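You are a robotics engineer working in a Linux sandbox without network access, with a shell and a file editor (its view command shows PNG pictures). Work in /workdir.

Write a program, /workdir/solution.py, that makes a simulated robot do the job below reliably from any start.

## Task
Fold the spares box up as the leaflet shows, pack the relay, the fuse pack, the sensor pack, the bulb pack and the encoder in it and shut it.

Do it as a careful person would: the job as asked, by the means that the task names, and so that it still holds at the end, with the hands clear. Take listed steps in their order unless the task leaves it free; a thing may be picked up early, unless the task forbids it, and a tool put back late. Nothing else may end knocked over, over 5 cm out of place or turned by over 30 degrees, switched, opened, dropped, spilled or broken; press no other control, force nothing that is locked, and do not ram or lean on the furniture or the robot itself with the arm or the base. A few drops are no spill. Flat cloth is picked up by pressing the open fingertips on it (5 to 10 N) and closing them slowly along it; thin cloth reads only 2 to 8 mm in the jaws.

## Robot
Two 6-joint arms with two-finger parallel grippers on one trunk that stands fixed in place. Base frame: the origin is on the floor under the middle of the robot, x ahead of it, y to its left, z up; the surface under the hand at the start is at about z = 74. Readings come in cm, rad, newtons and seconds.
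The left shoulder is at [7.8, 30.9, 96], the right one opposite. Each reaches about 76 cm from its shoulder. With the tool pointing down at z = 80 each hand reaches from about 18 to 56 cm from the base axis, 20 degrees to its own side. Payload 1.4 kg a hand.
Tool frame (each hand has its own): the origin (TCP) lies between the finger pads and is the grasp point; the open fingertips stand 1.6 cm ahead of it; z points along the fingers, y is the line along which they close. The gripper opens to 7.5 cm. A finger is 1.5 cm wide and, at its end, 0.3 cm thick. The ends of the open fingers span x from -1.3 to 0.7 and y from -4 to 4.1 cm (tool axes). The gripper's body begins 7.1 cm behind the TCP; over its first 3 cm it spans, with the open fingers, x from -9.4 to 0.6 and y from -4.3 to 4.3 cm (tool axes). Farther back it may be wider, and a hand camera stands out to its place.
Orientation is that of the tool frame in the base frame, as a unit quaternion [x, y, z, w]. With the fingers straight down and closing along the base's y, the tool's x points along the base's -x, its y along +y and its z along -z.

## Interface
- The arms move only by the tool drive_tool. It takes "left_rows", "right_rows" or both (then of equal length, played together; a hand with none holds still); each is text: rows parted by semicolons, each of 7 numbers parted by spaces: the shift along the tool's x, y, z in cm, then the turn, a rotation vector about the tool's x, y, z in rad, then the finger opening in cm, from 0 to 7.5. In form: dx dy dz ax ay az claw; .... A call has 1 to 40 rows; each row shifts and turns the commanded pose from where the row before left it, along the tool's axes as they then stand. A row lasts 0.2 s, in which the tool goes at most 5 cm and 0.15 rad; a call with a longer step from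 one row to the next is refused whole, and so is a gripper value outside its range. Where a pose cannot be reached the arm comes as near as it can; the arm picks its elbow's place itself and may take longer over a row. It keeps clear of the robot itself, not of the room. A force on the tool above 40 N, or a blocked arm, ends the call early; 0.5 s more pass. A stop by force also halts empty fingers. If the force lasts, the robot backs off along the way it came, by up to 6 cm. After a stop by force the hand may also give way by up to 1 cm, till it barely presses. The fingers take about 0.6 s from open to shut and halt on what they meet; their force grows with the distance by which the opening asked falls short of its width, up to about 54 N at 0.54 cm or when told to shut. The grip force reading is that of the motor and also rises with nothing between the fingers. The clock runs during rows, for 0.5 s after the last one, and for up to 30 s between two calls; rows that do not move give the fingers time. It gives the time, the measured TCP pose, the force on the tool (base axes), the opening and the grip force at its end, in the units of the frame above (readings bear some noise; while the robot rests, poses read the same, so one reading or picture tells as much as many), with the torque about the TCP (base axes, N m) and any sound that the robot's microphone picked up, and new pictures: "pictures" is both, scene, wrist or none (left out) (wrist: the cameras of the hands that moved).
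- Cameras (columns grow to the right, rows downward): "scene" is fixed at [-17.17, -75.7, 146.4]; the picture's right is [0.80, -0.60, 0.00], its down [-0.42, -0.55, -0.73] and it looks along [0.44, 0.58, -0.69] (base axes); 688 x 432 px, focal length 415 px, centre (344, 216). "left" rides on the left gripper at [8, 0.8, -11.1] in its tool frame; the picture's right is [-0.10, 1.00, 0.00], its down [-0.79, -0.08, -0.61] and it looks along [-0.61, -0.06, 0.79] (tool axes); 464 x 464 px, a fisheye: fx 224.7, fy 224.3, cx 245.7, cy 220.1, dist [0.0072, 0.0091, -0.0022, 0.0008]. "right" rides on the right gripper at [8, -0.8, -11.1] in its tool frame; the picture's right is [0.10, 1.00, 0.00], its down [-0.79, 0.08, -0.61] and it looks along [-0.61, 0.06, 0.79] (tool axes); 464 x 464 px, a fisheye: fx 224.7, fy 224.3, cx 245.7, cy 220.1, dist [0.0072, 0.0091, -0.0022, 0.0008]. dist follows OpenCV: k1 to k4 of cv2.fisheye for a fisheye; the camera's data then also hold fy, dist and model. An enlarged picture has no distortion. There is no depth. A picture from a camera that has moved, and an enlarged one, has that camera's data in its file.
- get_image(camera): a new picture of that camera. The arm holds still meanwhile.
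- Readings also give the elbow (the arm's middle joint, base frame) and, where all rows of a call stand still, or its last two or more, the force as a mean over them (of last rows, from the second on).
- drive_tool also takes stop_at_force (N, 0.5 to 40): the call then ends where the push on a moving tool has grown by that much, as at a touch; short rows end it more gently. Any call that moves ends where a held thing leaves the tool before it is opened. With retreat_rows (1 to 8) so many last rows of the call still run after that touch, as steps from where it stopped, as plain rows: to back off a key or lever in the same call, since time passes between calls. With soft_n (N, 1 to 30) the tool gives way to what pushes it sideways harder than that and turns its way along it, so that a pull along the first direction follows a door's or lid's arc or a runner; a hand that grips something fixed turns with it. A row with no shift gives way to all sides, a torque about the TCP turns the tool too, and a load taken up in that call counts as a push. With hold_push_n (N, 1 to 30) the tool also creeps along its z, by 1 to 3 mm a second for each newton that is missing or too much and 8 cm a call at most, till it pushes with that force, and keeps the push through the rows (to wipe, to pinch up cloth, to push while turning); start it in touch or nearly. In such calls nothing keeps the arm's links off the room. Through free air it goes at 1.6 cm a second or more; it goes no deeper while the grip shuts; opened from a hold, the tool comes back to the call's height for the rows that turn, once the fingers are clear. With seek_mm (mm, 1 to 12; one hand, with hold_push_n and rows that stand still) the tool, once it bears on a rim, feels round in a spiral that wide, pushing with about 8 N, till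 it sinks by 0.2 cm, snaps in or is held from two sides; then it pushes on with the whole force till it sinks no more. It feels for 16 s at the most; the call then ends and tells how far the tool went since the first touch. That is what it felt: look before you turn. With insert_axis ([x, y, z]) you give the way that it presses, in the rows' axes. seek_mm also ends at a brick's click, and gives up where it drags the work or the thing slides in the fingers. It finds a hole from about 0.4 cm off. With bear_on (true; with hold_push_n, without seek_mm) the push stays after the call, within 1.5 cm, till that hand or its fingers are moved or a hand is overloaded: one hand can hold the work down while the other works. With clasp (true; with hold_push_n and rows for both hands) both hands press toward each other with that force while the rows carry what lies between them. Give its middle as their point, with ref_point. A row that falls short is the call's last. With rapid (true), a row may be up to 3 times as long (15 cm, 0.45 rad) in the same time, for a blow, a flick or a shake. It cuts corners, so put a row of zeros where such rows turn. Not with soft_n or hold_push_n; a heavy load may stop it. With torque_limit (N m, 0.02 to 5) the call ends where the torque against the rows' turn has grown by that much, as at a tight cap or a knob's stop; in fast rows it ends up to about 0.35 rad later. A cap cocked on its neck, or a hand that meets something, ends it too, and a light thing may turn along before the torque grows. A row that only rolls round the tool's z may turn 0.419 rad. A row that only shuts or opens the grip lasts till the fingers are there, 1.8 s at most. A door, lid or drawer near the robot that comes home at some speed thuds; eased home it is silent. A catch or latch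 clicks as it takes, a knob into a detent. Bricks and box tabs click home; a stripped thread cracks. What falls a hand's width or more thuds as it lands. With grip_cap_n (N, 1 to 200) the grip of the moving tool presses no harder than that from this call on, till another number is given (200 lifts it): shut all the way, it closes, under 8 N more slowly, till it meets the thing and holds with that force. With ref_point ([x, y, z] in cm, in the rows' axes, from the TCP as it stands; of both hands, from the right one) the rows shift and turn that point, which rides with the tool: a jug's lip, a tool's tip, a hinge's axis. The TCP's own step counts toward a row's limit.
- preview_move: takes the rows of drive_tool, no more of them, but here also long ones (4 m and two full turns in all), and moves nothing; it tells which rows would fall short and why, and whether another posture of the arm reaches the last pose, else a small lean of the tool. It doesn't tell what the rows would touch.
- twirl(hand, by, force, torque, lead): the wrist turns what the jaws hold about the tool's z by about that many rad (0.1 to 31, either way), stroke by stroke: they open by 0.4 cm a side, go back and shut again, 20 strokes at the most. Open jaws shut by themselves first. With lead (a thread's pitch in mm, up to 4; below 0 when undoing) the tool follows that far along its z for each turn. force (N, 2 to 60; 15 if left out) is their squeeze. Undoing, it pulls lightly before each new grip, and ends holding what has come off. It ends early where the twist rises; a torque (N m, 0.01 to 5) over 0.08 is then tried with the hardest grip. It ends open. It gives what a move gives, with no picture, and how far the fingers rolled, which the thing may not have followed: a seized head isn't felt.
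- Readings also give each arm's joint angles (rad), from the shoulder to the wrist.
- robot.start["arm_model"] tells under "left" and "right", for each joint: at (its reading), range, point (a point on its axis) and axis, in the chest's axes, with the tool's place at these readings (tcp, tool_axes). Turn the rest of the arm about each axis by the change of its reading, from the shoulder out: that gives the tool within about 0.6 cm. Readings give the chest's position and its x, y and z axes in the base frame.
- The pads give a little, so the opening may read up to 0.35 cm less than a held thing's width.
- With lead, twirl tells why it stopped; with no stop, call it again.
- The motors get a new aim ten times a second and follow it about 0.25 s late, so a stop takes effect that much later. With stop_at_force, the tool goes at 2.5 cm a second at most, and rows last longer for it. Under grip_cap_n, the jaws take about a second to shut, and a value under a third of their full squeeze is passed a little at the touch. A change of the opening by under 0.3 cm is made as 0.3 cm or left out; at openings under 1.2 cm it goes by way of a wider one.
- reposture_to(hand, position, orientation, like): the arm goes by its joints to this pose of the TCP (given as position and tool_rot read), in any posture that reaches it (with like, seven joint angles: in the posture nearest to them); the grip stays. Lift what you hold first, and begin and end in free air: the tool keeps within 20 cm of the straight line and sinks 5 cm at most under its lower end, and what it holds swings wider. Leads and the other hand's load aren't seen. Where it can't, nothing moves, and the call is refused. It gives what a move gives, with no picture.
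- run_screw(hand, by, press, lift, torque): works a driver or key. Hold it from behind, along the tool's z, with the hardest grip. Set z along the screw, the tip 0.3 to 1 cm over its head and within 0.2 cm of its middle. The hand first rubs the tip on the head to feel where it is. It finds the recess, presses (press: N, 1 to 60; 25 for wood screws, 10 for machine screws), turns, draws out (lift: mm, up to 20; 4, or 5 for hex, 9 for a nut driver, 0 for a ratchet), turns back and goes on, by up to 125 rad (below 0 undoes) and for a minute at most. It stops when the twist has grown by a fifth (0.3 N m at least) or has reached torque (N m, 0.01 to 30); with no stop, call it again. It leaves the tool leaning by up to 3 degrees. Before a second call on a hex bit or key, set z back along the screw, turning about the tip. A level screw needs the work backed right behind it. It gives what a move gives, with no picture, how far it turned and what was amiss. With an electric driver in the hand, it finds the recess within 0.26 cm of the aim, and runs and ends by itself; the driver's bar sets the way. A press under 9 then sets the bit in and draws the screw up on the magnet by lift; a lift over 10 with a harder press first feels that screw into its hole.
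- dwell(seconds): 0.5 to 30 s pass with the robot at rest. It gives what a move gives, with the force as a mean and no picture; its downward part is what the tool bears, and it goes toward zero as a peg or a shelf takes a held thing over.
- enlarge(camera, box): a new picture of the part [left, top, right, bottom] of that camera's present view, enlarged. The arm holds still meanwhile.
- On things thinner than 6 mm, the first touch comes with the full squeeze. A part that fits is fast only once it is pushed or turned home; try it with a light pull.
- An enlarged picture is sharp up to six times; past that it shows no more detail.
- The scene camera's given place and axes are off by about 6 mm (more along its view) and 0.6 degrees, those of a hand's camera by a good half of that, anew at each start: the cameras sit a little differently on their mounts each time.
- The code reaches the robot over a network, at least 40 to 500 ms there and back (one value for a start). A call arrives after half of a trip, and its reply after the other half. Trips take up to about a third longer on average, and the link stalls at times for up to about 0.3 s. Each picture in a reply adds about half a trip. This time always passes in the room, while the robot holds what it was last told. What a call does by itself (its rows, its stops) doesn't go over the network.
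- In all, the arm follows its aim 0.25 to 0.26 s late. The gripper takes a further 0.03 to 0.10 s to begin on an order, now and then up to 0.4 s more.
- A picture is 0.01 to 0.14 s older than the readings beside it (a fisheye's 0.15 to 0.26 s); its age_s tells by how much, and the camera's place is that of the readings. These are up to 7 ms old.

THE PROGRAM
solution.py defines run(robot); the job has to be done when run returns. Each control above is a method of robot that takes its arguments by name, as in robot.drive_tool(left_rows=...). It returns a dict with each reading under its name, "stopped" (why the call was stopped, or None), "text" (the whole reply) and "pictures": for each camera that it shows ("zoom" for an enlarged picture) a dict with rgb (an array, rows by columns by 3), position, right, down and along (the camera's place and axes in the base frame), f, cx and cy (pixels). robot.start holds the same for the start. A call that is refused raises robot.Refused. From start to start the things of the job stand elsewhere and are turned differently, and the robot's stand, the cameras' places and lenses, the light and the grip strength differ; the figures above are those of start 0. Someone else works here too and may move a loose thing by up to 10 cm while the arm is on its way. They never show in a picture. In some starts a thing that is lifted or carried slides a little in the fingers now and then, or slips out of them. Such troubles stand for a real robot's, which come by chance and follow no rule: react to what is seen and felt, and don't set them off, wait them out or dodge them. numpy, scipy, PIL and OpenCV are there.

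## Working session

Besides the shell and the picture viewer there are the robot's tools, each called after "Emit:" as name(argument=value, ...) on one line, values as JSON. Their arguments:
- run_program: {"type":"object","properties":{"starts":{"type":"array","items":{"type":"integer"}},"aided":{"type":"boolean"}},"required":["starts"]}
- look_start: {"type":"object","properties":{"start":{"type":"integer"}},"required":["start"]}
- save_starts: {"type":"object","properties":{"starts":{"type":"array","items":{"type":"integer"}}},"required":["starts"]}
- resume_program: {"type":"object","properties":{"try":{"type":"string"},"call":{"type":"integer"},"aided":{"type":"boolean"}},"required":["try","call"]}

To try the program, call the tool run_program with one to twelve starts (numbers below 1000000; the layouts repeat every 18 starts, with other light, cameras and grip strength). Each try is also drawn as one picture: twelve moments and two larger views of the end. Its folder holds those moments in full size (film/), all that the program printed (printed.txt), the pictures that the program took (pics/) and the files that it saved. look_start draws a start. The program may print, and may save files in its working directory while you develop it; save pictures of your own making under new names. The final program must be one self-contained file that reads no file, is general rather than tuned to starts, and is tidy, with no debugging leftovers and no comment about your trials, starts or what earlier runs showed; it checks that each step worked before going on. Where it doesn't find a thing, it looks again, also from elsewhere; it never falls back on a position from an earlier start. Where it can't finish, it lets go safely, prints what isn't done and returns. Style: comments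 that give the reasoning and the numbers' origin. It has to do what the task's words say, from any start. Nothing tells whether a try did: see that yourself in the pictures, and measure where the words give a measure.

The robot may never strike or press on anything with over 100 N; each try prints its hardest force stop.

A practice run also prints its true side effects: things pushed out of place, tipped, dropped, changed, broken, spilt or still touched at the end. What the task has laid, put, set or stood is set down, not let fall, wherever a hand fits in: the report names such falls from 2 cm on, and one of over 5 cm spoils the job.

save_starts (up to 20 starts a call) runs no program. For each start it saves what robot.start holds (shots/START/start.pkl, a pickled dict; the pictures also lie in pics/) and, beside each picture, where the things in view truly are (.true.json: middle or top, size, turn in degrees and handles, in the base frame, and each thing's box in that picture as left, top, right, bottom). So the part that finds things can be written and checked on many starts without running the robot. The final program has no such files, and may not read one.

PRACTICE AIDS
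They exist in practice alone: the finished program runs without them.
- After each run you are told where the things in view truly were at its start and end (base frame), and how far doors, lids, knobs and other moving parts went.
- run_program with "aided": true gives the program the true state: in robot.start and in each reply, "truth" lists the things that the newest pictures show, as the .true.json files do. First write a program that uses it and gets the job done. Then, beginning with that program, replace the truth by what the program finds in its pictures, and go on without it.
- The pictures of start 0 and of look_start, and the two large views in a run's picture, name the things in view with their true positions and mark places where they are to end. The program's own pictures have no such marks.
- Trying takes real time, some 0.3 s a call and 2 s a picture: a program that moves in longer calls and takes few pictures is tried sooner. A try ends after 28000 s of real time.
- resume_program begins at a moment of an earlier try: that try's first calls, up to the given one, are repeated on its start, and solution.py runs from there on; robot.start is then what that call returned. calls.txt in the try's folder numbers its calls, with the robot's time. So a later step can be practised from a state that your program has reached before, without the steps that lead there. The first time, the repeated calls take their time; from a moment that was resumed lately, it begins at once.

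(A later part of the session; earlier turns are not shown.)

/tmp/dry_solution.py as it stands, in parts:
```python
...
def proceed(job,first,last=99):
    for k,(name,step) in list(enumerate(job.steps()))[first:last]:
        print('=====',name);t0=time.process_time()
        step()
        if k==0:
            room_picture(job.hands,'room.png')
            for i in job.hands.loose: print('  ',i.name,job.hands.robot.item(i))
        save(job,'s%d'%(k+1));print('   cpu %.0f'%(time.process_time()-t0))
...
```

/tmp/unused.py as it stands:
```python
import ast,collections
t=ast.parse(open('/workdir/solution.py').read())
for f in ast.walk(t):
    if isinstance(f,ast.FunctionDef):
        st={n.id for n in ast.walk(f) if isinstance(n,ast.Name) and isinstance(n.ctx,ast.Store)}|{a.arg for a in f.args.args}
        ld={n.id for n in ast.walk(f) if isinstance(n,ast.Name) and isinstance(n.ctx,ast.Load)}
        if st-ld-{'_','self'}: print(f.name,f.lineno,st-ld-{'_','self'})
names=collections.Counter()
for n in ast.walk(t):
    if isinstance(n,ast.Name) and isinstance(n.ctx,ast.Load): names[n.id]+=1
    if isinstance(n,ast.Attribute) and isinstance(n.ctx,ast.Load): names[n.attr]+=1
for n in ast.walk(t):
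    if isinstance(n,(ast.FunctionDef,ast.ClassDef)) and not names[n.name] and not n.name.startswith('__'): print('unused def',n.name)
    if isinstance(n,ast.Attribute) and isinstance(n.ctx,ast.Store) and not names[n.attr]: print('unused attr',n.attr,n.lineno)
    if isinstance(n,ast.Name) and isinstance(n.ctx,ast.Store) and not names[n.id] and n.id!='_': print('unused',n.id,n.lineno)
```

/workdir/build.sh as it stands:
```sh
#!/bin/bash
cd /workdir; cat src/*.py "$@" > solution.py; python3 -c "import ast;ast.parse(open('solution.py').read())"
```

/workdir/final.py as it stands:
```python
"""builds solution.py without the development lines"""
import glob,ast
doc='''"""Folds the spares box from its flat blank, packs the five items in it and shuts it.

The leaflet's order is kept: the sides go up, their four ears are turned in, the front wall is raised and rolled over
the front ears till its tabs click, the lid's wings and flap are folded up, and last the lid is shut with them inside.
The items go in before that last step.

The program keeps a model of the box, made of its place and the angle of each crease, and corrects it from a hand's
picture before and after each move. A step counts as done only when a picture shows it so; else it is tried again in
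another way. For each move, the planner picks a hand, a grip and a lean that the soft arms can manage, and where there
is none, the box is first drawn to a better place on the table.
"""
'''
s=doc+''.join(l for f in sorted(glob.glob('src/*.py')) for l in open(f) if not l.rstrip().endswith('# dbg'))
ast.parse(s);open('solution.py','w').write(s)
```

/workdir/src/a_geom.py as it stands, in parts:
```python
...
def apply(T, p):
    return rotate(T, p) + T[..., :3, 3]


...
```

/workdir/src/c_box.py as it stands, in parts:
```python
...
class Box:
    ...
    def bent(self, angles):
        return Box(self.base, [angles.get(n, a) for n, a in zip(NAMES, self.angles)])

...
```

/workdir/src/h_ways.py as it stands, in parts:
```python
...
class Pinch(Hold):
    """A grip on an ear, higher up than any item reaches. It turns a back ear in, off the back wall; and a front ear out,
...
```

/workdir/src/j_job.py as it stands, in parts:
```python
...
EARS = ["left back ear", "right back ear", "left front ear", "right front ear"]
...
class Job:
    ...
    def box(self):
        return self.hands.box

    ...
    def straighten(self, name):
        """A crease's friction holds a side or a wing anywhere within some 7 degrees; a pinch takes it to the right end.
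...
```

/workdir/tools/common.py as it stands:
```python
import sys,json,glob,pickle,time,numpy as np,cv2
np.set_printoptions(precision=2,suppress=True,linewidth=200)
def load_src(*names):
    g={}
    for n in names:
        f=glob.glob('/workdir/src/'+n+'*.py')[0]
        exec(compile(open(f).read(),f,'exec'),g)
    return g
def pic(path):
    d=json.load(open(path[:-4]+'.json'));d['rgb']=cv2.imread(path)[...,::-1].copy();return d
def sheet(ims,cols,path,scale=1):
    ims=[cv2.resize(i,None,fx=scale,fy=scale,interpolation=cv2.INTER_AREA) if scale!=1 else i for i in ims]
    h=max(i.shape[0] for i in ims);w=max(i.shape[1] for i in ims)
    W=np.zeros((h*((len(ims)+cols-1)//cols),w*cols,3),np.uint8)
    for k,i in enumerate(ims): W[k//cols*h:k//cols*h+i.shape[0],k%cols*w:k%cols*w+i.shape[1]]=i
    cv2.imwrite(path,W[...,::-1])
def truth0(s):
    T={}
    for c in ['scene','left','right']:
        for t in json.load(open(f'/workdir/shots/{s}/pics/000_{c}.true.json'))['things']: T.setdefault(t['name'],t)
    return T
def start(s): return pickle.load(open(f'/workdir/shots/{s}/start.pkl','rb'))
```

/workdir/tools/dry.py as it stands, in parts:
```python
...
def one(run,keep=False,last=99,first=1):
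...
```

```bash
cd /workdir; python3 final.py; python3 /tmp/unused.py; awk 'length>150{print FILENAME": "FNR": "length}' solution.py; cat tools/dry.py; cat dev3/hooks.py; ls runs 2>/dev/null | tail -3; ls
```

```text
unused def run
"""dry run with a fake robot: python3 dry.py RUN... (old survey runs) or new checkpoints"""
from common import *
import os,sys,io,builtins,traceback
import i2
from multiprocessing import Pool
src=''.join(open(f).read() for f in sorted(glob.glob('/workdir/src/*.py')))+open('/workdir/dev3/hooks.py').read()
open('/tmp/dry_solution.py','w').write(src)
def one(run,keep=False,last=99,first=1):
    os.chdir('/workdir/tools')
    s=int(run.split('start')[1])%18;new=glob.glob(f'/workdir/runs/{run}/ck_*_s1.pkl')
    if not new: V,blank,s,arms=i2.views(run)
    os.makedirs(f'/tmp/dry/{run}',exist_ok=True);os.chdir(f'/tmp/dry/{run}')
    g={};exec(compile(src,'/tmp/dry_solution.py','exec'),g);G=type('G',(),g);pr=g['print']
    class Refused(Exception): pass
    class Fake:
        def __init__(f): f.start=start(s);f.Refused=Refused;f.t=0;f.cpu=time.process_time();f.maxcpu=0
        def tick(f,dt):
            c=time.process_time()-f.cpu;f.maxcpu=max(f.maxcpu,c);f.t+=dt+.3+min(c,30);f.cpu=time.process_time()
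            if c>8: pr('      CPU %.0f'%c)
            return dict(time_s=f.t,stopped=None,text='')
        def drive_tool(f,left_rows=None,right_rows=None,**k):
            r=np.array([[float(v) for v in row.split()] for row in (left_rows or right_rows).split(';')])
            assert len(r)<=40 and np.isfinite(r).all() and G.norm(r[:,:3]).max()<=5 and G.norm(r[:,3:6]).max()<=.15 and 0<=r[:,6].min() and r[:,6].max()<=7.5,(r,)
            return f.tick(.2*len(r)+.5)
        def reposture_to(f,**k): return f.tick(1.5)
        def dwell(f,seconds): return f.tick(seconds)
    fake=Fake();spy=G.Spy(fake)
    if new:
        job=G.revive(pickle.load(open(new[0],'rb')),spy);H=job.hands
        if not hasattr(H.room,'to_doubt'):
            import ck
            V=ck.survey_views(run)[1];os.chdir(f'/tmp/dry/{run}')
            for v in V: v.__class__=G.View
            H.room=G.Room(V,H.box,H.loose)
    else:
        job=G.Job(spy);H=job.hands
        for h in G.HANDS: H.arm[h].cal=arms[h].cal
        H.box=G.Box(blank.base)
        V=[(lambda v:(v.__setattr__('__class__',G.View),v)[1])(v) for v in V]
        H.room=G.Room(V,H.box)
        for name in G.SIZES:
            item=G.Item(name,G.pose(p=G.apply(H.box.base,-20*G.Y)))
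            if not job.sight(V,item,anywhere=True): pr('NOT FOUND',name);continue
            H.loose.append(item)
        H.room=G.Room(V,H.box,H.loose)
    T=truth0(s)
    for i in H.loose: pr(i.name,i.T[:2,3],T.get(i.name,{}).get('centre'))
    pr('box',H.box.base[:2,3],G.heading(H.box.base))
    def setq(h,q): H.now[h+'_joint angles']=np.insert(q*H.arm[h].sign+H.arm[h].zero,2,0)
    state=dict(width=.3,angles={})
    for h in G.HANDS: H.bias[h]*=0
    play=H.play
    def fplay(h,postures,claws=None,lead=0,**k):
        k.pop('pictures',0)
        q=np.reshape(postures,(-1,6))
        if H.arm[h].room(q).min()<-3: pr('      ROOM %.0f'%H.arm[h].room(q).min(),traceback.extract_stack(limit=4)[0].name,traceback.extract_stack(limit=4)[1].name)
        play(h,postures,claws,lead,**k)
        if not np.array_equal(q[-1],aim0[h]) or True:
            if postures is not prev[h]: setq(h,np.clip(q[-1],H.arm[h].low,H.arm[h].high))
        prev[h]=H.aim[h]
        H.now[h+'_opening']=max(H.claw[h],state['width'])
    aim0=dict(H.aim);prev=dict(H.aim);H.play=fplay
    H.picture=lambda h:(fake.tick(1),None)[1]
    def look(h,ranges={},slack=1.5,rival=None,sure=True):
        fake.tick(2);H.box=H.box.bent(state['angles']);state['angles']={};return True
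    job.look=look;job.notice=lambda v:None;job.sight=lambda *a,**k:True
    def after(name,f):
        old=getattr(job,name)
        def new(*a,**k):
            r=old(*a,**k);f(*a,**k);return r
        setattr(job,name,new)
    after('lift',lambda way,force:state['angles'].update({'top':12,'inner':12} if way.name=='top' else {way.name:36}))
    after('hook',lambda way,force,last:state['angles'].update({way.name:(88 if way.angle>70 else 84) if last>149 else 81}))
    after('rock',lambda way,**k:state['angles'].update(dict.fromkeys(G.FRONT[:3]+G.SIDES+G.EARS[2:],90)))
    after('seat',lambda:setattr(H,'clicks',2))
    carry=job.carry
    def fcarry(item,way,*a,**k):
        state['width']=way.width
        try: carry(item,way,*a,**k)
        finally: state['width']=.3
    job.carry=fcarry
    def tuck(way):
        for l,o in((way.NEAR+1,6.6),(way.LANDS+3,4)): H.follow(way.hand,H.box.base@way.tuck(l,o),o)
        H.follow(way.hand,H.box.base@[G.raised(way.path[-1],up) for up in (0,2,8)],7.5)
    job.tuck=tuck;job.tell=lambda *a:None
    g['save']=lambda job,tag:pr('CK',tag,'%.0fs'%fake.t) or ims.append(G.room_picture(H,None)[:180,20:260])
    ims=[G.room_picture(H,None)[:180,20:260]]
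    if keep and last==1: return G,job
    try: G.proceed(job,first,last);H.retire();out='ok'
    except Exception as e: pr(traceback.format_exc()[-1500:]);out=repr(e)
    if keep: return G,job
    g['_LOG'].close();log=open('log.txt').read();sheet([i[...,::-1] for i in ims],5,'rooms.png',1.5)
    return '%s %s t=%.0f maxcpu %.0f draws %d carries %d rakes %d fails %d room %d'%(run,out[:150],fake.t,fake.maxcpu,log.count('\ndraw'),log.count('\ncarry'),log.count('\nrake'),log.count('Trying again'),log.count('ROOM'))
if __name__=='__main__':
    runs=sys.argv[1:] or i2.RUNS
    for r in Pool(2).imap(one,runs): print(r,flush=True)


# ======================================================================== development hooks
import pickle, glob, os, time, traceback, builtins
np.set_printoptions(precision=2, suppress=True, linewidth=220)
_LOG=open('log.txt','w',buffering=1)
def print(*a,**k): builtins.print(*a,**k,file=_LOG)
SHORT={'front wall':'front','wall top':'top','inner wall':'inner','back wall':'back','lid flap':'flap','left lid wing':'left wing','right lid wing':'right wing'}
ABBR=lambda n:n.replace('right ','R').replace('left ','L').replace('front ear','fe').replace('back ear','be')
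class Spy:
    """counts the calls, keeps the truth"""
    def __init__(s, robot):
        s.ff=None; s._r=robot; s.start=robot.start; s.Refused=robot.Refused; s.n=0; s.truth={}; s.fresh={}; s.t=0; s.lastpic=-1; s.note(robot.start)
    def note(s, r):
        s.t=r.get('time_s',s.t)
        if r.get('pictures'): s.lastpic=s.n
        if r.get('truth'):
            s.fresh={t['name']:t for t in r['truth']}; s.truth.update(s.fresh)
        for l in r.get('text','').split('\n'):
            if l and not re.match(r'(left_|right_|(left|right) joints allow|stops so far|time_s|chest|picture|truth|stopped)',l): print('   [%d] %s'%(s.n,l[:170]))
        if r.get('stopped'): print('   [%d] STOP %s'%(s.n,r['stopped'][:170]),s.ff,r.get('left_force'),r.get('right_force'))
        s.ff=(r.get('left_force'),r.get('right_force'))
    def __getattr__(s, k):
        f=getattr(s._r,k)
        def g(**kw):
            r=f(**kw); s.n+=1; s.note(r); return r
        return g
    def angles(s, fresh=True):
        return {SHORT.get(n[11:],n[11:]):t['now'] for n,t in (s.fresh if fresh else s.truth).items() if n.startswith('spares box ') and 'now' in t}
    def base(s):
        t=s.truth.get('spares box'); return t and (*t['centre'],t['yaw'],t['tilt'])
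    def item(s, item):
        t=s.truth.get(item.name)
        return 'at %s %.0f true %s'%(item.T[:2,3].round(1),heading(item.T),t and (*t['centre'],t['yaw'],t.get('tilt'),'' if item.name in s.fresh else 'old'))
    def say(s, tag=''):
        print('  T[%d %.0fs] %s'%(s.n,s.t,tag), s.base(), ' '.join('%s=%.0f'%(ABBR(n),a) for n,a in s.angles().items() if abs(a)>.7))
def plain(o):
    if isinstance(o,(Hands,Arm,Room,Box,Job,Item,Planner)): return ('#obj',type(o).__name__,plain({k:v for k,v in o.__dict__.items() if not(k=='robot' or k=='hands' and isinstance(o,Planner))}))
    if isinstance(o,View): return None
    if isinstance(o,Counter): return o
    if isinstance(o,dict): return {k:plain(v) for k,v in o.items() if k not in('pictures','truth')}
    if isinstance(o,list): return [plain(v) for v in o]
    return o
def save(job, tag):
    H=job.hands;spy=H.robot
    pickle.dump((spy.n,spy.t,tag,H.now['left_joint angles'],H.now['right_joint angles'],spy.truth,plain(job)),open('ck_%d_%s.pkl'%(spy.n,tag),'wb'))
    print('CK',spy.n,tag,'%.0fs'%spy.t)
def build(o):
    if isinstance(o,tuple) and len(o)==3 and isinstance(o[0],str) and o[0]=='#obj':
        x=object.__new__(globals()[o[1]]); x.__dict__.update(build(o[2])); return x
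    if isinstance(o,Counter): return o
    if isinstance(o,dict): return {k:build(v) for k,v in o.items()}
    if isinstance(o,list): return [build(v) for v in o]
    return o
def revive(c,spy):
    job=build(c[6]);job.hands.robot=spy;job.planner.hands=job.hands;job.tried=(None,)
    return job
def restore(spy):
    st=spy.start; best=None
    for f in sorted(glob.glob('/workdir/runs/*/ck_*_s[0-9].pkl'),reverse=True)[:900]:
        c=pickle.load(open(f,'rb'))
        d=abs(c[1]-st['time_s'])*.01+norm(np.array(c[3])-st['left_joint angles'])+norm(np.array(c[4])-st['right_joint angles'])
        if best is None or d<best[0]: best=(d,f,c)
    d,f,c=best; print('restored',f,'%.3f'%d)
    job=revive(c,spy);job.hands.now.update(st); spy.n=c[0]; spy.truth={**c[5],**spy.truth}
    return job,int(c[2][1:])
def room_picture(H,name):
    r=H.room;im=np.zeros(GRID.shape,np.uint8);im[r.inland>0]=(160,90,60);im[r.things]=(0,200,0);im[r.to_tall==0]=(255,255,255)
    for P,col in ((H.box.cloud(),(0,200,255)),(H.litter(),(0,0,255))):
        c=np.clip(np.round((P[:,:2]-CORNER)/CELL).astype(int),0,[219,319]);im[c[:,0],c[:,1]]=col
    if name: cv2.imwrite(name,im[::-1,::-1])
    return im[::-1,::-1]
def _tell(s,way,tag):
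    H=s.hands;h=way.hand;spy=H.robot;op=H.opening(h)
    M=inv(s.box.base@way.frame)@H.pose(h)
    print('     %s: in'%tag,apply(M,way.finger(op,-1)),'out',apply(M,way.finger(op,1)),'tilt %.1f op %.2f g%.0f'%(atan(M[0,2],-M[2,2]),op,H.now[h+'_gripper_force']),'F',np.round(H.now[h+'_force']).astype(int))
    if way.name=='back' and spy.start.get('truth'):
        H.call('get_image',camera='scene');spy.say()
Job.tell=_tell
_look=Job.look
def look(s,h,ranges={},slack=1.5,rival=None,sure=True):
    before=s.box;spy=s.hands.robot;t0=time.process_time()
    ok=_look(s,h,ranges,slack,rival,sure);H=s.hands;b=s.box;t=spy.angles(False)
    pickle.dump(dict(pic=dict(H.now['pictures'][h]),T=H.arm[h].camera(H.joints(h)),base=before.base,angles=before.angles,ranges=ranges,slack=slack,rival=rival,truth=t,fresh=spy.angles(),tbase=spy.base(),after=(b.base,b.angles),
        balls=[H.arm[k].balls(H.joints(k),H.opening(k)) for k in HANDS],h=h),open('look_%03d.pkl'%spy.n,'wb'))
    D=inv(before.base)@b.base
    print('  look[%d %.0fs]'%(spy.n,spy.t),h[0],'ok' if ok else 'BAD','d',D[:3,3],'%.1f'%heading(D),'at',b.base[:2,3].round(1),'%.0f'%heading(b.base),'true',spy.base(),' '.join('%s=%.0f/%s'%(ABBR(n),b[n],'%.0f'%t[n]+('' if n in spy.angles() else '?') if n in t else '?') for n in NAMES if abs(b[n])>1 or abs(t.get(n,0))>1),'cpu%.1f'%(time.process_time()-t0))
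    return ok
Job.look=look
def begin(robot):
    spy=Spy(robot)
    if robot.start['time_s']>0: return restore(spy)
    return Job(spy),0
def proceed(job,first,last=99):
    for k,(name,step) in list(enumerate(job.steps()))[first:last]:
        print('=====',name);t0=time.process_time()
        step()
        if k==0:
            room_picture(job.hands,'room.png')
            for i in job.hands.loose: print('  ',i.name,job.hands.robot.item(i))
        save(job,'s%d'%(k+1));print('   cpu %.0f'%(time.process_time()-t0))
Item.stuck=False
LAST=99
def run(robot):
    job,k=begin(robot)
    try:
        proceed(job,k,LAST);print('ALL DONE');builtins.print('ALL DONE',job.hands.clicks)
    except Exception as e: print(traceback.format_exc()[-1500:]);builtins.print('FAILED',repr(e))
    try: job.hands.retire()
    except Exception as e: print(traceback.format_exc()[-1500:])
    print('END %.0fs'%job.hands.robot.t)
059_start109
059_start110
059_start111
build.sh
dev
dev2
dev3
final.py
old
pics
runs
shots
solution.py
src
src_048
src_049
src_050
src_053
src_054
src_057
src_058
src_059
src_old
start0
tools
```

```bash
cd /workdir/tools; export OMP_NUM_THREADS=1 OPENBLAS_NUM_THREADS=1; cat > force60.py <<'E'
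import dry,sys,time,numpy as np
run=sys.argv[1]
G,job=dry.one(run,keep=True,last=3)
pr=print
for name in G.EARS[2:]:
    job.hands.box=job.box.bent({name:97});t=time.time()
    job.straighten(name);pr(name,job.box[name],'%.1f'%(time.time()-t))
w=G.Pinch(job.box,'right front ear','left',5,1,0)
for name in G.EARS:
    b=job.box.bent({name:97 if 'front' in name else 79});w=G.Pinch(b,name,'left',5,1,0)
    pr(name,np.round(G.apply(w.poses,G.TIP),2).tolist())
G.proceed(job,3,7)
for name in G.EARS[:2]:
    job.hands.box=job.box.bent({name:79});t=time.time()
    job.straighten(name);pr(name,job.box[name],'%.1f'%(time.time()-t))
G.proceed(job,7,8)
E
PYTHONPATH=.:$PYTHONPATH timeout 200 python3 force60.py 058_start31; grep -n "straighten\|Trace\|Error\|Trying\|carry\|CK" /tmp/dry/058_start31/log.txt; ls /workdir/runs/058_start31/ck*
```

```text
left front ear 89.0 1.1
right front ear 89.0 1.7
left back ear [[-5.09, 8.71, 6.5], [-5.09, 8.71, 3.0], [-5.0, 7.82, 3.0], [-5.07, 7.01, 3.0]]
right back ear [[5.09, 8.71, 6.5], [5.09, 8.71, 3.0], [5.0, 7.82, 3.0], [5.07, 7.01, 3.0]]
left front ear [[-5.03, -7.25, 6.5], [-5.03, -7.25, 3.0], [-5.0, -7.82, 3.0], [-5.31, -9.49, 3.0]]
right front ear [[5.03, -7.25, 6.5], [5.03, -7.25, 3.0], [5.0, -7.82, 3.0], [5.31, -9.49, 3.0]]
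left back ear 89.0 0.4
right back ear 89.0 0.4
14:CK s2 147s
25:carry fuse pack ('Carry', 'left', 0, 0, 3) [34.64  2.08] -> [32. 22.]
57:CK s3 462s
59:straighten ('Pinch', 'left front ear', 6, 'left', 1, 0) ('Press', (4, 4, 0.15), 'right', 0, 0, 0)
61:straighten ('Pinch', 'right front ear', 5, 'left', -1, 0) ('Press', (0, 4, 0.15), 'right', 0, 16, -45)
70:straighten ('Hold', 'right side', 'right', 3, -1, 0, 0.0, 2.2, np.int64(0), 0) None
71:straighten ('Hold', 'left side', 'right', 3, 1, 0, 0.0, 2.2, np.int64(0), 0) None
82:CK s4 753s
96:CK s5 1019s
106:CK s6 1095s
110:carry sensor pack ('Carry', 'left', 0, 15, 3) [50.62  7.68] -> [34.06 -6.39]
114:carry fuse pack ('Carry', 'left', 0, 15, 3) [32. 22.] -> [38.78 -4.65]
118:carry bulb pack ('Carry', 'right', 0, 47, 3) [66.64 -4.18] -> [43.54 -3.1 ]
122:carry encoder ('Carry', 'left', 0, 30, 3) [60.89  7.76] -> [ 35.61 -12.6 ]
126:carry relay ('Carry', 'left', 0, 47, 3) [38.15 15.01] -> [ 40.48 -11.49]
130:CK s7 1233s
132:straighten ('Pinch', 'left back ear', 5, 'right', 1, 0) ('Press', (2.5, -7.82, 4.85), 'left', 0, 0, -45)
134:straighten ('Pinch', 'right back ear', 5, 'right', 1, 0) ('Press', (0, -7.82, 4.85), 'left', 0, 0, -90)
144:CK s8 1371s
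/workdir/runs/058_start31/ck_129_s2.pkl
/workdir/runs/058_start31/ck_262_s3.pkl
/workdir/runs/058_start31/ck_40_s1.pkl
```

```bash
cd /workdir; sed 's/^LAST=99/LAST=4/' dev3/hooks.py > /tmp/hooks4.py; ./build.sh /tmp/hooks4.py; tail -12 solution.py | head -3; grep -n "look\[26[0-9]\|look\[25[0-9]" runs/058_start31/log.txt | cut -c1-260
```

```text
            for i in job.hands.loose: print('  ',i.name,job.hands.robot.item(i))
        save(job,'s%d'%(k+1));print('   cpu %.0f'%(time.process_time()-t0))
Item.stuck=False
99:  look[262 666s] r ok d [-0.03  0.12  0.12] -0.3 at [ 36.4 -15. ] -145 true (37.1, -15.1, 74.2, -145.0, 0) Rside=76/75 Rfe=103/99 Rbe=95/92 Lside=74/72 Lfe=87/86 Lbe=90/90 cpu2.4
106:  look[264 677s] r ok d [-0.06 -0.08  0.01] 0.3 at [ 36.4 -14.9] -145 true (37.1, -15.1, 74.2, -145.0, 0) Rside=76/75 Rfe=102/99 Rbe=95/92 Lside=74/72? Lfe=87/86 Lbe=89/90 cpu0.4
```

Emit:
resume_program(try="058_start31", call=262, aided=true)

```text
start 31: the program ran to its end; ended at 1682 s after 549 calls; force stops 0; side effects: none; picture: runs/060_start31/film.png
truly, at the start (base frame, cm): spares box middle [49.1, -21.6, 74.1], turned 160.0 degrees; relay middle [38.6, 15.0, 75.1], turned 178.0 degrees; spares box inside top [49.0, -21.8, 74.3], turned 160.0 degrees; fuse pack middle [35.0, 2.1, 74.9], turned -111.0 degrees; sensor pack middle [51.5, 8.0, 75.1], turned 10.0 degrees; bulb pack middle [67.1, -4.0, 75.0], turned 165.0 degrees; encoder middle [61.8, 8.0, 75.2], turned -76.0 degrees; spares box right side middle [37.7, -17.6, 74.1], turned to 0.0 degrees (shut 90.0, open 0.0); spares box right front ear middle [41.3, -7.5, 74.1], turned to -0.0 degrees (shut 90.0, open 0.0); spares box right back ear middle [34.2, -27.5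, 74.1], turned to 0.0 degrees (shut 90.0, open 0.0); spares box front wall middle [52.6, -11.7, 74.1], turned to -0.0 degrees (shut 90.0, open 0.0); spares box back wall middle [45.5, -31.6, 74.1], turned to -0.0 degrees (shut 90.0, open 0.0); spares box wall top middle [53.6, -9.1, 74.1], turned to -0.0 degrees (shut 90.0, open 0.0); heat sink middle [40.1, 32.0, 75.5], turned -90.0 degrees; spares box inner wall middle [54.5, -6.6, 74.1], turned to 0.0 degrees (shut 90.0, open 0.0); spares box right lid wing middle [31.7, -37.6, 74.1], turned to 0.0 degrees (shut 90.0, open 0.0)
truly, at the end (base frame, cm): spares box middle [37.8, -14.3, 74.1], turned -138.0 degrees; relay middle [38.6, 15.0, 75.1], turned 178.0 degrees; spares box inside top [37.9, -14.5, 74.3], turned -138.0 degrees; fuse pack middle [32.2, 22.2, 74.9], turned -1.0 degrees; sensor pack middle [51.5, 8.0, 75.1], turned 10.0 degrees; bulb pack middle [67.1, -4.0, 75.0], turned 165.0 degrees; encoder middle [61.8, 8.0, 75.2], turned -76.0 degrees; heat sink middle [40.1, 32.0, 75.5], turned -90.0 degrees; red memory module middle [50.4, 29.2, 76.4], turned -90.0 degrees; processor fan middle [40.1, 21.0, 74.7], turned -90.0 degrees; test plate middle [51.6, 52.5, 75.5], turned -90.0 degrees; red memory module middle [54.4, 29.2, 76.4], turned -90.0 degrees; spares box right lid wing middle [43.5, -37.3, 74.2], turned to 0.4 degrees (shut 90.0, open 0.0); spares box right back ear middle [37.5, -25.1, 77.0], turned to 90.9 degrees (shut 90.0, open 0.0); spares box right side middle [30.3, -21.0, 76.5], turned to 80.6 degrees (shut 90.0, open 0.0); yellow power module middle [58.4, 29.2, 76.6], turned 0.0 degrees
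truly, parts that move: spares box right side turns from 90 (shut) to 0 (open) degrees: 0 at the start, 0 to 134.9 on the way, 80.6 at the end; spares box right front ear turns from 90 (shut) to 0 (open) degrees: -0 at the start, -1.3 to 165 on the way, 88.3 at the end; spares box right back ear turns from 90 (shut) to 0 (open) degrees: 0 at the start, -1.2 to 154 on the way, 90.9 at the end; spares box front wall turns from 90 (shut) to 0 (open) degrees: -0 at the start, -0.2 to 91.6 on the way, 24.1 at the end; spares box back wall turns from 90 (shut) to 0 (open) degrees: -0 at the start, -1.2 to 2.1 on the way, 0 at the end; spares box wall top turns from 90 (shut) to 0 (open) degrees: -0 at the start, -12.1 to 16.9 on the way, -1.3 at the end; spares box inner wall turns from 90 (shut) to 0 (open) degrees: 0 at the start, -0.1 to 149.3 on the way, 71 at the end; spares box right lid wing turns from 90 (shut) to 0 (open) degrees: 0 at the start, 0 to 0.6 on the way, 0.4 at the end
FAILED Failed('the left hand was stopped at the front')
```

```bash
cd /workdir; grep -v "^    goal" runs/060_start31/log.txt | cut -c1-230 | head -120
```

```text
restored /workdir/runs/058_start31/ck_262_s3.pkl 0.000
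===== raising the front wall and locking it over the ears
  plan: here None there 3.2 ('Fold', 'top', -1, 33, 'right', 1, -15)
draw ('Hold', 'right side', 'right', 3, -1, 0, 0.0, 2.2, np.int64(0), 0) [ 42.5 -20. ] -145
  look[264 676s] r ok d [-0.09 -0.02  0.01] 0.2 at [ 36.4 -14.9] -145 true (37.1, -15.1, 74.2, -145.0, 0) Rside=76/75 Rfe=102/99 Rbe=95/92 Lside=74/72? Lfe=88/86 Lbe=89/90 cpu0.4
  look[273 688s] r ok d [-0.06  0.28 -0.01] 0.1 at [ 42.6 -20.1] -145 true (43.2, -20.0, 74.2, -145.0, 0) Rside=80/81 Rfe=101/99 Rbe=95/92 Lside=74/72? Lfe=87/86 Lbe=89/90 cpu0.4
('Fold', 'top', 0, 33, 'right', 1, -15) None cost 2.3
  look[275 693s] r ok d [ 0.06  0.   -0.06] 0.3 at [ 42.6 -20.1] -144 true (43.2, -20.0, 74.2, -145.0, 0) Rside=82/81 Rfe=99/99 Rbe=95/92 Lside=75/72 Lfe=87/86 Lbe=89/90 cpu0.4
     edge 6.90: in [-0.71  0.81 -0.48] out [ 5.9   0.86 -0.66] tilt -1.5 op 6.61 g9 F [-2 -1 28]
     bent: in [-0.9   0.51 -0.15] out [4.13 0.49 2.99] tilt 31.9 op 5.93 g8 F [ 0  1 27]
  look[286 726s] r ok d [ 0.   -0.65  0.07] 0.2 at [ 42.2 -19.6] -144 true (42.8, -19.6, 74.2, -145.0, 0) top=9/4 inner=9/13 Rside=81/80 Rfe=99/98 Rbe=95/92 Lside=75/72 Lfe=87/86 Lbe=90/90 cpu0.8
('Fold', 'top', 0, 42, 'right', 1, -15) None cost 1.7
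     edge 6.90: in [-1.79  0.79 -0.28] out [ 4.9   0.78 -0.44] tilt -1.3 op 6.69 g10 F [-2  1 27]
     bent: in [-1.57  0.48 -0.09] out [2.29 0.44 3.01] tilt 38.7 op 4.96 g8 F [-1  0 25]
  look[298 760s] r ok d [ 0.09 -0.01 -0.05] 0.2 at [ 42.1 -19.6] -144 true (42.8, -19.6, 74.2, -144.0, 0) top=17/6 inner=30/39 Rside=81/80 Rfe=98/98 Rbe=95/92 Lside=75/72 Lfe=87/86 Lbe=90/90 cpu0.9
  plan: here None there 3.2 ('Hoist', -2, 'left', 1, 0)
draw ('Hold', 'right side', 'right', 0, -1, 0, 0.0, 2.2, np.int64(0), 0) [ 42.5 -15. ] -145
  look[300 772s] r ok d [0.16 0.07 0.01] -0.4 at [ 42.  -19.8] -144 true (42.8, -19.6, 74.2, -144.0, 0) top=17/6 inner=30/39 Rside=82/80 Rfe=99/98 Rbe=95/92 Lside=75/72? Lfe=87/86 Lbe=90/90 cpu0.4
  look[308 783s] r ok d [0.04 0.15 0.03] -0.2 at [ 42.5 -15.2] -145 true (43.2, -15.1, 74.1, -145.0, 0) top=17/6 inner=30/39 Rside=82/81 Rfe=99/98 Rbe=95/92 Lside=75/72? Lfe=86/86 Lbe=90/90 cpu0.5
('Hoist', -2, 'left', 1, 0) ('Hold', 'right side', 'right', 3, -1, -12, 18.0, 2.2, np.int64(0), 11) cost 2.0
  look[311 789s] r ok d [ 0.06  0.01 -0.03] -0.0 at [ 42.4 -15.2] -145 true (43.2, -15.1, 74.1, -145.0, 0) top=17/6 inner=30/39 Rside=82/81 Rfe=99/98 Rbe=95/92 Lside=75/72? Lfe=87/86 Lbe=90/90 cpu0.4
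  look[316 796s] l ok d [ 0.64 -0.41 -0.13] -0.0 at [ 41.7 -15.3] -145 true (42.6, -15.6, 74.1, -145.0, 0) top=17/6 inner=31/39 Rside=84/91 Rfe=99/98 Rbe=95/92 Lside=77/72? Lfe=87/86 Lbe=90/90 cpu0.4
     gripped: in [ 6.63 -0.06  2.29] out [ 6.78 -0.06  2.15] tilt -43.8 op 0.21 g52 F [-2  2  3]
     swung: in [-0.47 -0.25  8.63] out [-0.26 -0.25  8.62] tilt -3.6 op 0.21 g52 F [-6 10  2]
  look[331 831s] r ok d [0.06 0.72 0.16] -0.5 at [ 42.  -15.9] -146 true (42.8, -16.0, 74.2, -146.0, 0) front=41/40 top=13/6 inner=16/23 Rside=83/81 Rfe=98/98 Rbe=95/92 Lside=75/72 Lfe=87/86 Lbe=90/90 cpu2.3
  plan: here None there 5.3 ('Roll', 2, -50, 'left', 1, 0)
draw ('Hold', 'right side', 'right', 3, -1, 0, 0.0, 2.2, np.int64(0), 0) [ 42.5 -10. ] -152
  look[333 844s] r ok d [0.1  0.3  0.03] 0.3 at [ 42.1 -16.2] -145 true (42.8, -16.0, 74.2, -146.0, 0) front=41/40 top=13/6 inner=16/23 Rside=83/81 Rfe=98/98 Rbe=95/92 Lside=74/72? Lfe=87/86? Lbe=90/90 cpu0.3
  look[342 856s] r ok d [ 0.11  0.21 -0.01] 0.0 at [ 42.5 -10.3] -152 true (43.2, -10.2, 74.2, -152.0, 0) front=41/40 top=13/6 inner=16/23 Rside=82/81 Rfe=99/98 Rbe=95/92 Lside=74/72? Lfe=87/86? Lbe=90/90 cpu0.5
('Roll', 2, -50, 'left', 1, 0) ('Hold', 'right side', 'right', 3, 1, -36, 18.0, 2.2, np.int64(0), 11) cost 4.8
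straighten ('Hold', 'right side', 'right', 3, -1, 0, 0.0, 2.2, np.int64(0), 0) None
     pinched: in [0.05 0.17 2.15] out [0.26 0.17 2.15] tilt -0.4 op 0.21 g52 F [-4 -1  1]
straighten ('Hold', 'left side', 'left', -3, 1, -24, 0.0, 2.2, np.int64(0), 0) None
  look[352 873s] l ok d [0.16 0.17 0.  ] -0.0 at [ 42.4 -10.5] -152 true (43.1, -10.4, 74.2, -152.0, 0) front=40/40 top=12/6 inner=16/23 Rside=85/81 Rfe=98/98 Rbe=95/92? Lside=73/72 Lfe=86/86 Lbe=90/90 cpu0.4
     pinched: in [ 0.21 -0.13  2.07] out [ 0.42 -0.13  2.07] tilt -0.4 op 0.21 g52 F [ 7 -4  1]
straighten ('Pinch', 'right front ear', 5, 'left', 1, 0) ('Press', (0, 10.5, 0.15), 'right', 0, 0, 0)
  look[362 892s] r ok d [-0.18 -0.07 -0.11] -0.0 at [ 42.5 -10.4] -152 true (43.2, -10.2, 74.2, -152.0, 0) front=40/40 top=12/6 inner=16/22 Rside=83/80 Rfe=98/98 Rbe=94/92 Lside=79/80? Lfe=86/86? Lbe=89/89 cpu0.4
     holder at [ 0.3  10.72 -0.22]
  look[366 898s] l ok d [0.01 0.02 0.11] -0.5 at [ 42.5 -10.4] -153 true (43.2, -10.2, 74.1, -152.0, 0) front=41/40 top=12/6 inner=15/22 Rside=85/80 Rfe=98/98 Rbe=94/92 Lside=80/80? Lfe=86/86? Lbe=90/89 cpu0.4
     pinched: in [0.97 0.4  2.35] out [1.17 0.47 2.34] tilt -0.3 op 0.21 g52 F [ 3 -4  1]
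('Roll', 2, -50, 'left', 1, 0) ('Hold', 'right side', 'right', 3, 1, -36, 18.0, 2.2, np.int64(0), 11) cost 4.5
  look[376 919s] r ok d [ 0.05 -0.34 -0.02] 0.1 at [ 42.3 -10.1] -152 true (43.2, -10.1, 74.2, -153.0, 0) front=40/36 top=12/6 inner=15/22 Rside=82/80 Rfe=89/88 Rbe=93/91 Lside=79/80? Lfe=86/86 Lbe=90/89? cpu0.3
  look[381 926s] l ok d [ 0.15 -0.57  0.02] -0.7 at [41.9 -9.7] -153 true (42.7, -10.4, 74.1, -153.0, 0) front=40/36 top=13/6 inner=16/22 Rside=86/90 Rfe=89/88 Rbe=93/91 Lside=80/80? Lfe=86/86 Lbe=90/89 cpu0.4
     swayed: in [0.74 0.62 1.95] out [0.95 0.63 1.91] tilt -9.9 op 0.21 g52 F [ 4 -5 18]
     under: in [ 5.8  -0.17  5.39] out [ 8.19 -0.24  2.45] tilt -51.0 op 3.79 g0 F [-2  4  2]
     up: in [ 1.28 -0.18  8.11] out [ 5.59 -0.31  2.66] tilt -51.7 op 6.95 g0 F [-4  3  2]
     righted: in [0.14 0.63 1.96] out [0.35 0.63 1.96] tilt 0.1 op 0.21 g52 F [-5 -3 18]
     up: in [-1.18 -0.33  8.25] out [ 2.3  -0.46  4.07] tilt -50.3 op 5.44 g0 F [-3  4  2]
Trying again, since the inner wall does not go down.
  look[420 981s] l ok d [0.38 0.78 0.01] -0.1 at [ 41.9 -10.6] -153 true (42.7, -10.3, 74.1, -153.0, 0) front=46/49 top=34/6 inner=37/61 Rside=83/81 Rfe=89/90 Rbe=93/91 Lside=81/80 Lfe=86/86 Lbe=90/89 cpu2.2
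('Roll', 0, -50, 'left', 1, -15) ('Hold', 'right side', 'right', 3, 1, -36, 18.0, 2.2, np.int64(0), 11) cost 5.4
straighten ('Hold', 'left side', 'left', -3, 1, -24, 0.0, 2.2, np.int64(0), 0) None
  look[422 986s] l ok d [-0.15  0.05  0.02] 0.1 at [ 42.1 -10.5] -153 true (42.7, -10.3, 74.1, -153.0, 0) front=46/49 top=33/6 inner=37/61 Rside=83/81? Rfe=89/90 Rbe=94/91? Lside=81/80 Lfe=86/86 Lbe=90/89 cpu0.4
     pinched: in [0.35 0.03 2.13] out [0.56 0.03 2.13] tilt -0.2 op 0.21 g51 F [ 7 -3  1]
('Roll', 0, -50, 'left', 1, -15) ('Hold', 'right side', 'right', 3, 1, -36, 18.0, 2.2, np.int64(0), 11) cost 5.4
  look[432 1007s] r ok d [-0.36 -0.17  0.02] -0.1 at [ 42.3 -10.2] -153 true (43.0, -10.2, 74.2, -153.0, 0) front=46/48 top=33/6 inner=36/61 Rside=81/80 Rfe=89/90 Rbe=93/91 Lside=84/80? Lfe=86/86 Lbe=91/89? cpu0.3
  look[436 1014s] l ok d [ 0.61  0.18 -0.12] -0.5 at [ 41.9 -10.7] -154 true (42.6, -10.4, 74.1, -154.0, 0) front=44/48 top=33/6 inner=37/61 Rside=83/91 Rfe=89/90 Rbe=93/91 Lside=85/80? Lfe=86/86 Lbe=91/89? cpu0.4
     swayed: in [ 0.44 -0.04  2.04] out [ 0.64 -0.04  2.01] tilt -10.1 op 0.21 g52 F [ 4 -1 16]
     under: in [2.19 0.24 8.18] out [5.06 0.07 4.14] tilt -55.1 op 4.96 g0 F [-2  2  1]
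     up: in [-1.86  0.2   9.66] out [0.98 0.03 5.51] tilt -56.0 op 5.03 g0 F [-4  5  4]
     righted: in [-0.15 -0.1   2.05] out [ 0.06 -0.09  2.04] tilt -0.1 op 0.21 g52 F [-4 -1 17]
     up: in [-4.25  0.12  8.86] out [-1.27  0.06  5.41] tilt -49.5 op 4.56 g0 F [0 4 5]
   [448] STOP stopped in row 2 (left hand): the arm was blocked; the commanded pose is now the measured one ([-1.5, -1.7, 13.7], [-3.1, -0.4, 16.7]) [2.5, -1.6, 1.9] [0.4, 1.2, 1.4]
Trying again, since the left hand was stopped at the front.
  look[460 1050s] r ok d [-0.31 -0.13  0.12] 0.3 at [ 42.1 -10.4] -154 true (42.7, -10.4, 74.1, -154.0, 0) front=49/52 top=36/6 inner=34/61 Rside=82/81 Rfe=90/99 Rbe=93/91 Lside=82/80 Lfe=84/86 Lbe=91/89? cpu2.4
('Roll', -2, -42, 'left', 1, -15) ('Hold', 'right side', 'right', 3, 1, -36, 18.0, 2.2, np.int64(0), 11) cost 5.8
('Roll', -2, -42, 'left', 1, -15) ('Hold', 'right side', 'right', 3, 1, -36, 18.0, 2.2, np.int64(0), 11) cost 5.8
  look[463 1060s] r ok d [0.08 0.15 0.01] -0.4 at [ 42.1 -10.6] -154 true (42.7, -10.4, 74.1, -154.0, 0) front=49/52 top=35/6 inner=33/61 Rside=81/81 Rfe=90/99 Rbe=92/91 Lside=82/80? Lfe=84/86 Lbe=91/89? cpu0.4
  look[468 1067s] l ok d [ 0.05 -0.04 -0.11] -1.1 at [ 42.  -10.6] -155 true (42.5, -10.7, 74.1, -154.0, 0) front=49/52 top=35/6 inner=33/61 Rside=84/90 Rfe=90/99 Rbe=92/91 Lside=83/80? Lfe=84/86 Lbe=91/89? cpu0.5
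     swayed: in [0.68 0.32 2.23] out [0.89 0.32 2.19] tilt -10.2 op 0.21 g51 F [ 4 -3 20]
     under: in [ 1.7  -0.37  8.6 ] out [ 6.22 -0.59  3.94] tilt -46.4 op 6.50 g0 F [-2  3  2]
     up: in [-1.84 -0.1   8.53] out [ 2.81 -0.27  3.83] tilt -45.7 op 6.61 g0 F [-2  4  1]
     righted: in [0.15 0.27 2.21] out [0.36 0.27 2.21] tilt -0.4 op 0.21 g52 F [-3 -2 20]
     up: in [-3.5  -0.11  7.95] out [ 0.15 -0.22  4.53] tilt -43.4 op 5.00 g11 F [-2  6  7]
Trying again, since the inner wall does not go down.
  look[501 1113s] r ok d [0.15 0.26 0.07] 0.3 at [ 42.  -10.9] -155 true (42.6, -10.7, 74.1, -155.0, 0) front=48/52 top=35/0 inner=30/60 Rside=83/81 Rfe=90/99 Rbe=93/91 Lside=82/80 Lfe=85/86 Lbe=91/89? cpu2.5
('Roll', 2, -42, 'left', 1, 0) ('Hold', 'right side', 'right', 3, 1, -36, 18.0, 2.2, np.int64(0), 11) cost 6.8
straighten ('Hold', 'left side', 'right', 3, -1, 0, 0.0, 2.2, np.int64(0), 0) None
  look[503 1120s] r ok d [-0.11  0.02 -0.05] 0.4 at [ 42.1 -10.8] -154 true (42.6, -10.7, 74.1, -155.0, 0) front=48/52 top=34/0 inner=29/60 Rside=83/81? Rfe=90/99? Rbe=93/91 Lside=81/80 Lfe=85/86 Lbe=89/89 cpu0.4
     pinched: in [-0.52  0.05  0.8 ] out [-0.31  0.05  0.79] tilt -1.5 op 0.21 g52 F [9 3 0]
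('Roll', 2, -42, 'left', 1, 0) ('Hold', 'right side', 'right', 3, 1, -36, 18.0, 2.2, np.int64(0), 11) cost 6.9
  look[513 1137s] r ok d [0.65 0.11 0.1 ] -0.1 at [ 41.6 -11.2] -154 true (42.1, -10.9, 74.2, -154.0, 0) front=48/52 top=34/0 inner=28/60 Rside=82/80 Rfe=90/99 Rbe=92/91 Lside=84/80? Lfe=84/86 Lbe=90/89 cpu0.4
  look[518 1144s] l ok d [-0.14 -0.17 -0.12] -1.0 at [ 41.6 -11. ] -156 true (42.1, -11.1, 74.1, -155.0, 0) front=47/51 top=33/0 inner=28/60 Rside=83/90 Rfe=90/99 Rbe=92/91 Lside=85/80? Lfe=84/86 Lbe=90/89? cpu0.4
     swayed: in [0.74 0.51 2.17] out [0.95 0.51 2.13] tilt -9.7 op 0.21 g52 F [ 2 -3 18]
     under: in [ 2.59 -0.52  7.77] out [ 6.69 -0.66  3.56] tilt -45.7 op 5.88 g0 F [-1  1  4]
     up: in [-1.09 -0.23  8.08] out [ 3.6  -0.4   3.36] tilt -45.2 op 6.66 g0 F [-4  4  1]
     righted: in [0.16 0.48 2.17] out [0.37 0.48 2.17] tilt -0.0 op 0.21 g52 F [-3 -3 18]
     up: in [-2.04 -0.33  7.37] out [ 1.4  -0.35  4.21] tilt -42.6 op 4.68 g9 F [-3  7 10]
Trying again, since the inner wall does not go down.
  look[552 1190s] r ok d [0.17 0.85 0.1 ] -1.5 at [ 41.8 -11.8] -157 true (42.3, -11.8, 74.1, -157.0, 0) front=40/45 top=39/-0 inner=38/73 Rside=82/81 Rfe=90/99 Rbe=93/91 Lside=82/79 Lfe=85/86 Lbe=90/89? cpu2.5
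  plan: here 7.7 there 5.1 ('Roll', -2, -50, 'left', -1, 15)
draw ('Hold', 'right side', 'right', 0, 1, 0, 0.0, 2.2, np.int64(0), 0) [ 39.5 -10. ] -145
  look[554 1203s] r ok d [0.11 0.16 0.  ] 0.0 at [ 41.8 -12. ] -157 true (42.3, -11.8, 74.1, -157.0, 0) front=39/45 top=38/-0 inner=37/73 Rside=82/81 Rfe=90/99 Rbe=93/91 Lside=81/79? Lfe=84/86 Lbe=91/89 cpu0.4
  look[563 1216s] r ok d [ 0.05 -0.19  0.02] 0.3 at [39.3 -9.7] -144 true (40.0, -9.6, 74.2, -145.0, 0) front=39/45 top=38/-0 inner=37/72 Rside=82/81 Rfe=90/99 Rbe=93/91 Lside=81/79? Lfe=83/86 Lbe=91/89 cpu0.4
('Roll', -2, -50, 'left', -1, 15) ('Hold', 'right side', 'right', 3, -1, 0, 18.0, 2.2, np.int64(0), 11) cost 4.5
straighten ('Hold', 'right side', 'right', 0, 1, 0, 0.0, 2.2, np.int64(0), 0) None
     pinched: in [-0.03 -0.06  2.15] out [ 0.18 -0.06  2.15] tilt -0.2 op 0.21 g52 F [-4 -1  2]
straighten ('Hold', 'left side', 'right', 0, -1, 0, 0.0, 2.2, np.int64(0), 0) None
  look[572 1228s] r ok d [-0.17  0.05 -0.06] 0.6 at [39.5 -9.6] -144 true (39.9, -9.6, 74.2, -144.0, 0) front=39/44 top=38/-0 inner=37/72 Rside=85/81? Rfe=91/99 Rbe=92/91 Lside=80/79 Lfe=83/86 Lbe=90/89 cpu0.4
     pinched: in [-0.02  0.15  1.38] out [0.19 0.15 1.38] tilt -0.6 op 0.21 g52 F [6 4 0]
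('Roll', -2, -50, 'left', -1, 15) ('Hold', 'right side', 'right', 3, -1, 0, 18.0, 2.2, np.int64(0), 11) cost 4.5
  look[581 1249s] r ok d [0.61 0.14 0.12] 1.5 at [ 39.1 -10.1] -142 true (40.0, -9.7, 74.1, -143.0, 0) front=39/44 top=38/-0 inner=37/72 Rside=86/80 Rfe=91/98 Rbe=92/91 Lside=83/80? Lfe=83/86 Lbe=90/89? cpu0.3
  look[586 1256s] l ok d [ 0.57  0.24 -0.04] -0.2 at [ 38.8 -10.7] -142 true (39.3, -10.1, 74.2, -142.0, 0) front=39/44 top=37/-0 inner=36/72 Rside=86/90 Rfe=91/98 Rbe=92/91 Lside=85/80? Lfe=83/86 Lbe=90/89 cpu0.4
     swayed: in [ 0.47 -0.08  1.84] out [ 0.68 -0.08  1.8 ] tilt -10.8 op 0.21 g52 F [ 3  1 16]
     under: in [ 2.22 -0.14  8.1 ] out [ 4.67 -0.29  4.5 ] tilt -55.2 op 4.36 g0 F [ 0  2 -2]
     up: in [-2.17 -0.23  9.55] out [ 0.38 -0.38  5.69] tilt -56.0 op 4.63 g0 F [-4  5  3]
     righted: in [-0.12 -0.06  1.85] out [ 0.09 -0.06  1.85] tilt -0.5 op 0.21 g52 F [-1  0 18]
     up: in [-4.63 -0.23  8.45] out [-1.58 -0.32  5.11] tilt -47.3 op 4.52 g0 F [-1  2  4]
   [597] STOP stopped in row 2 (left hand): the arm was blocked; the commanded pose is now the measured one ([2.1, -1.1, 9.4], [-1.3, -0.9, 17.6]) [0.2, 0.3, 0.7] [0.6, 0.2, -0.2]
Trying again, since the left hand was stopped at the front.
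   [600] left hand out of reach, approached as far as the arm can: row 1 (row 1: the arm can't take that pose from this posture; short by 0.0 cm and 0.07 rad)
  look[609 1293s] r ok d [-0.23 -0.55  0.06] 0.4 at [ 38.6 -10.1] -142 true (39.4, -10.2, 74.1, -142.0, 0) front=40/44 top=39/2 inner=39/73 Rside=84/81 Rfe=91/98 Rbe=92/91 Lside=82/80 Lfe=82/83 Lbe=90/89 cpu2.1
('Roll', 0, -50, 'left', -1, 30) ('Hold', 'right side', 'right', 3, -1, 0, 18.0, 2.2, np.int64(0), 11) cost 5.4
('Roll', 0, -50, 'left', -1, 30) ('Hold', 'right side', 'right', 3, -1, 0, 18.0, 2.2, np.int64(0), 11) cost 5.4
  look[612 1304s] r ok d [ 0.34  0.32 -0.01] 1.0 at [ 38.5 -10.5] -141 true (39.4, -10.2, 74.1, -142.0, 0) front=40/44 top=40/2 inner=40/73 Rside=85/81 Rfe=91/98 Rbe=92/91 Lside=81/80? Lfe=83/83 Lbe=90/89 cpu0.4
  look[616 1310s] l ok d [ 0.61  0.3  -0.06] -0.4 at [ 38.2 -11.2] -141 true (38.8, -10.7, 74.2, -141.0, 0) front=40/44 top=40/2 inner=40/73 Rside=85/90 Rfe=91/98 Rbe=92/91 Lside=80/80? Lfe=83/83 Lbe=90/89 cpu0.4
     swayed: in [ 0.41 -0.26  1.79] out [ 0.61 -0.26  1.75] tilt -10.8 op 0.21 g52 F [ 2  3 13]
     under: in [ 1.74 -0.33  8.83] out [ 4.35 -0.49  4.85] tilt -55.6 op 4.77 g0 F [0 2 1]
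     up: in [-2.64 -0.41  9.55] out [-0.23 -0.56  5.87] tilt -55.6 op 4.40 g0 F [-3  4  4]
     righted: in [-0.06 -0.19  1.77] out [ 0.15 -0.19  1.77] tilt -1.1 op 0.21 g52 F [-6  1 18]
```

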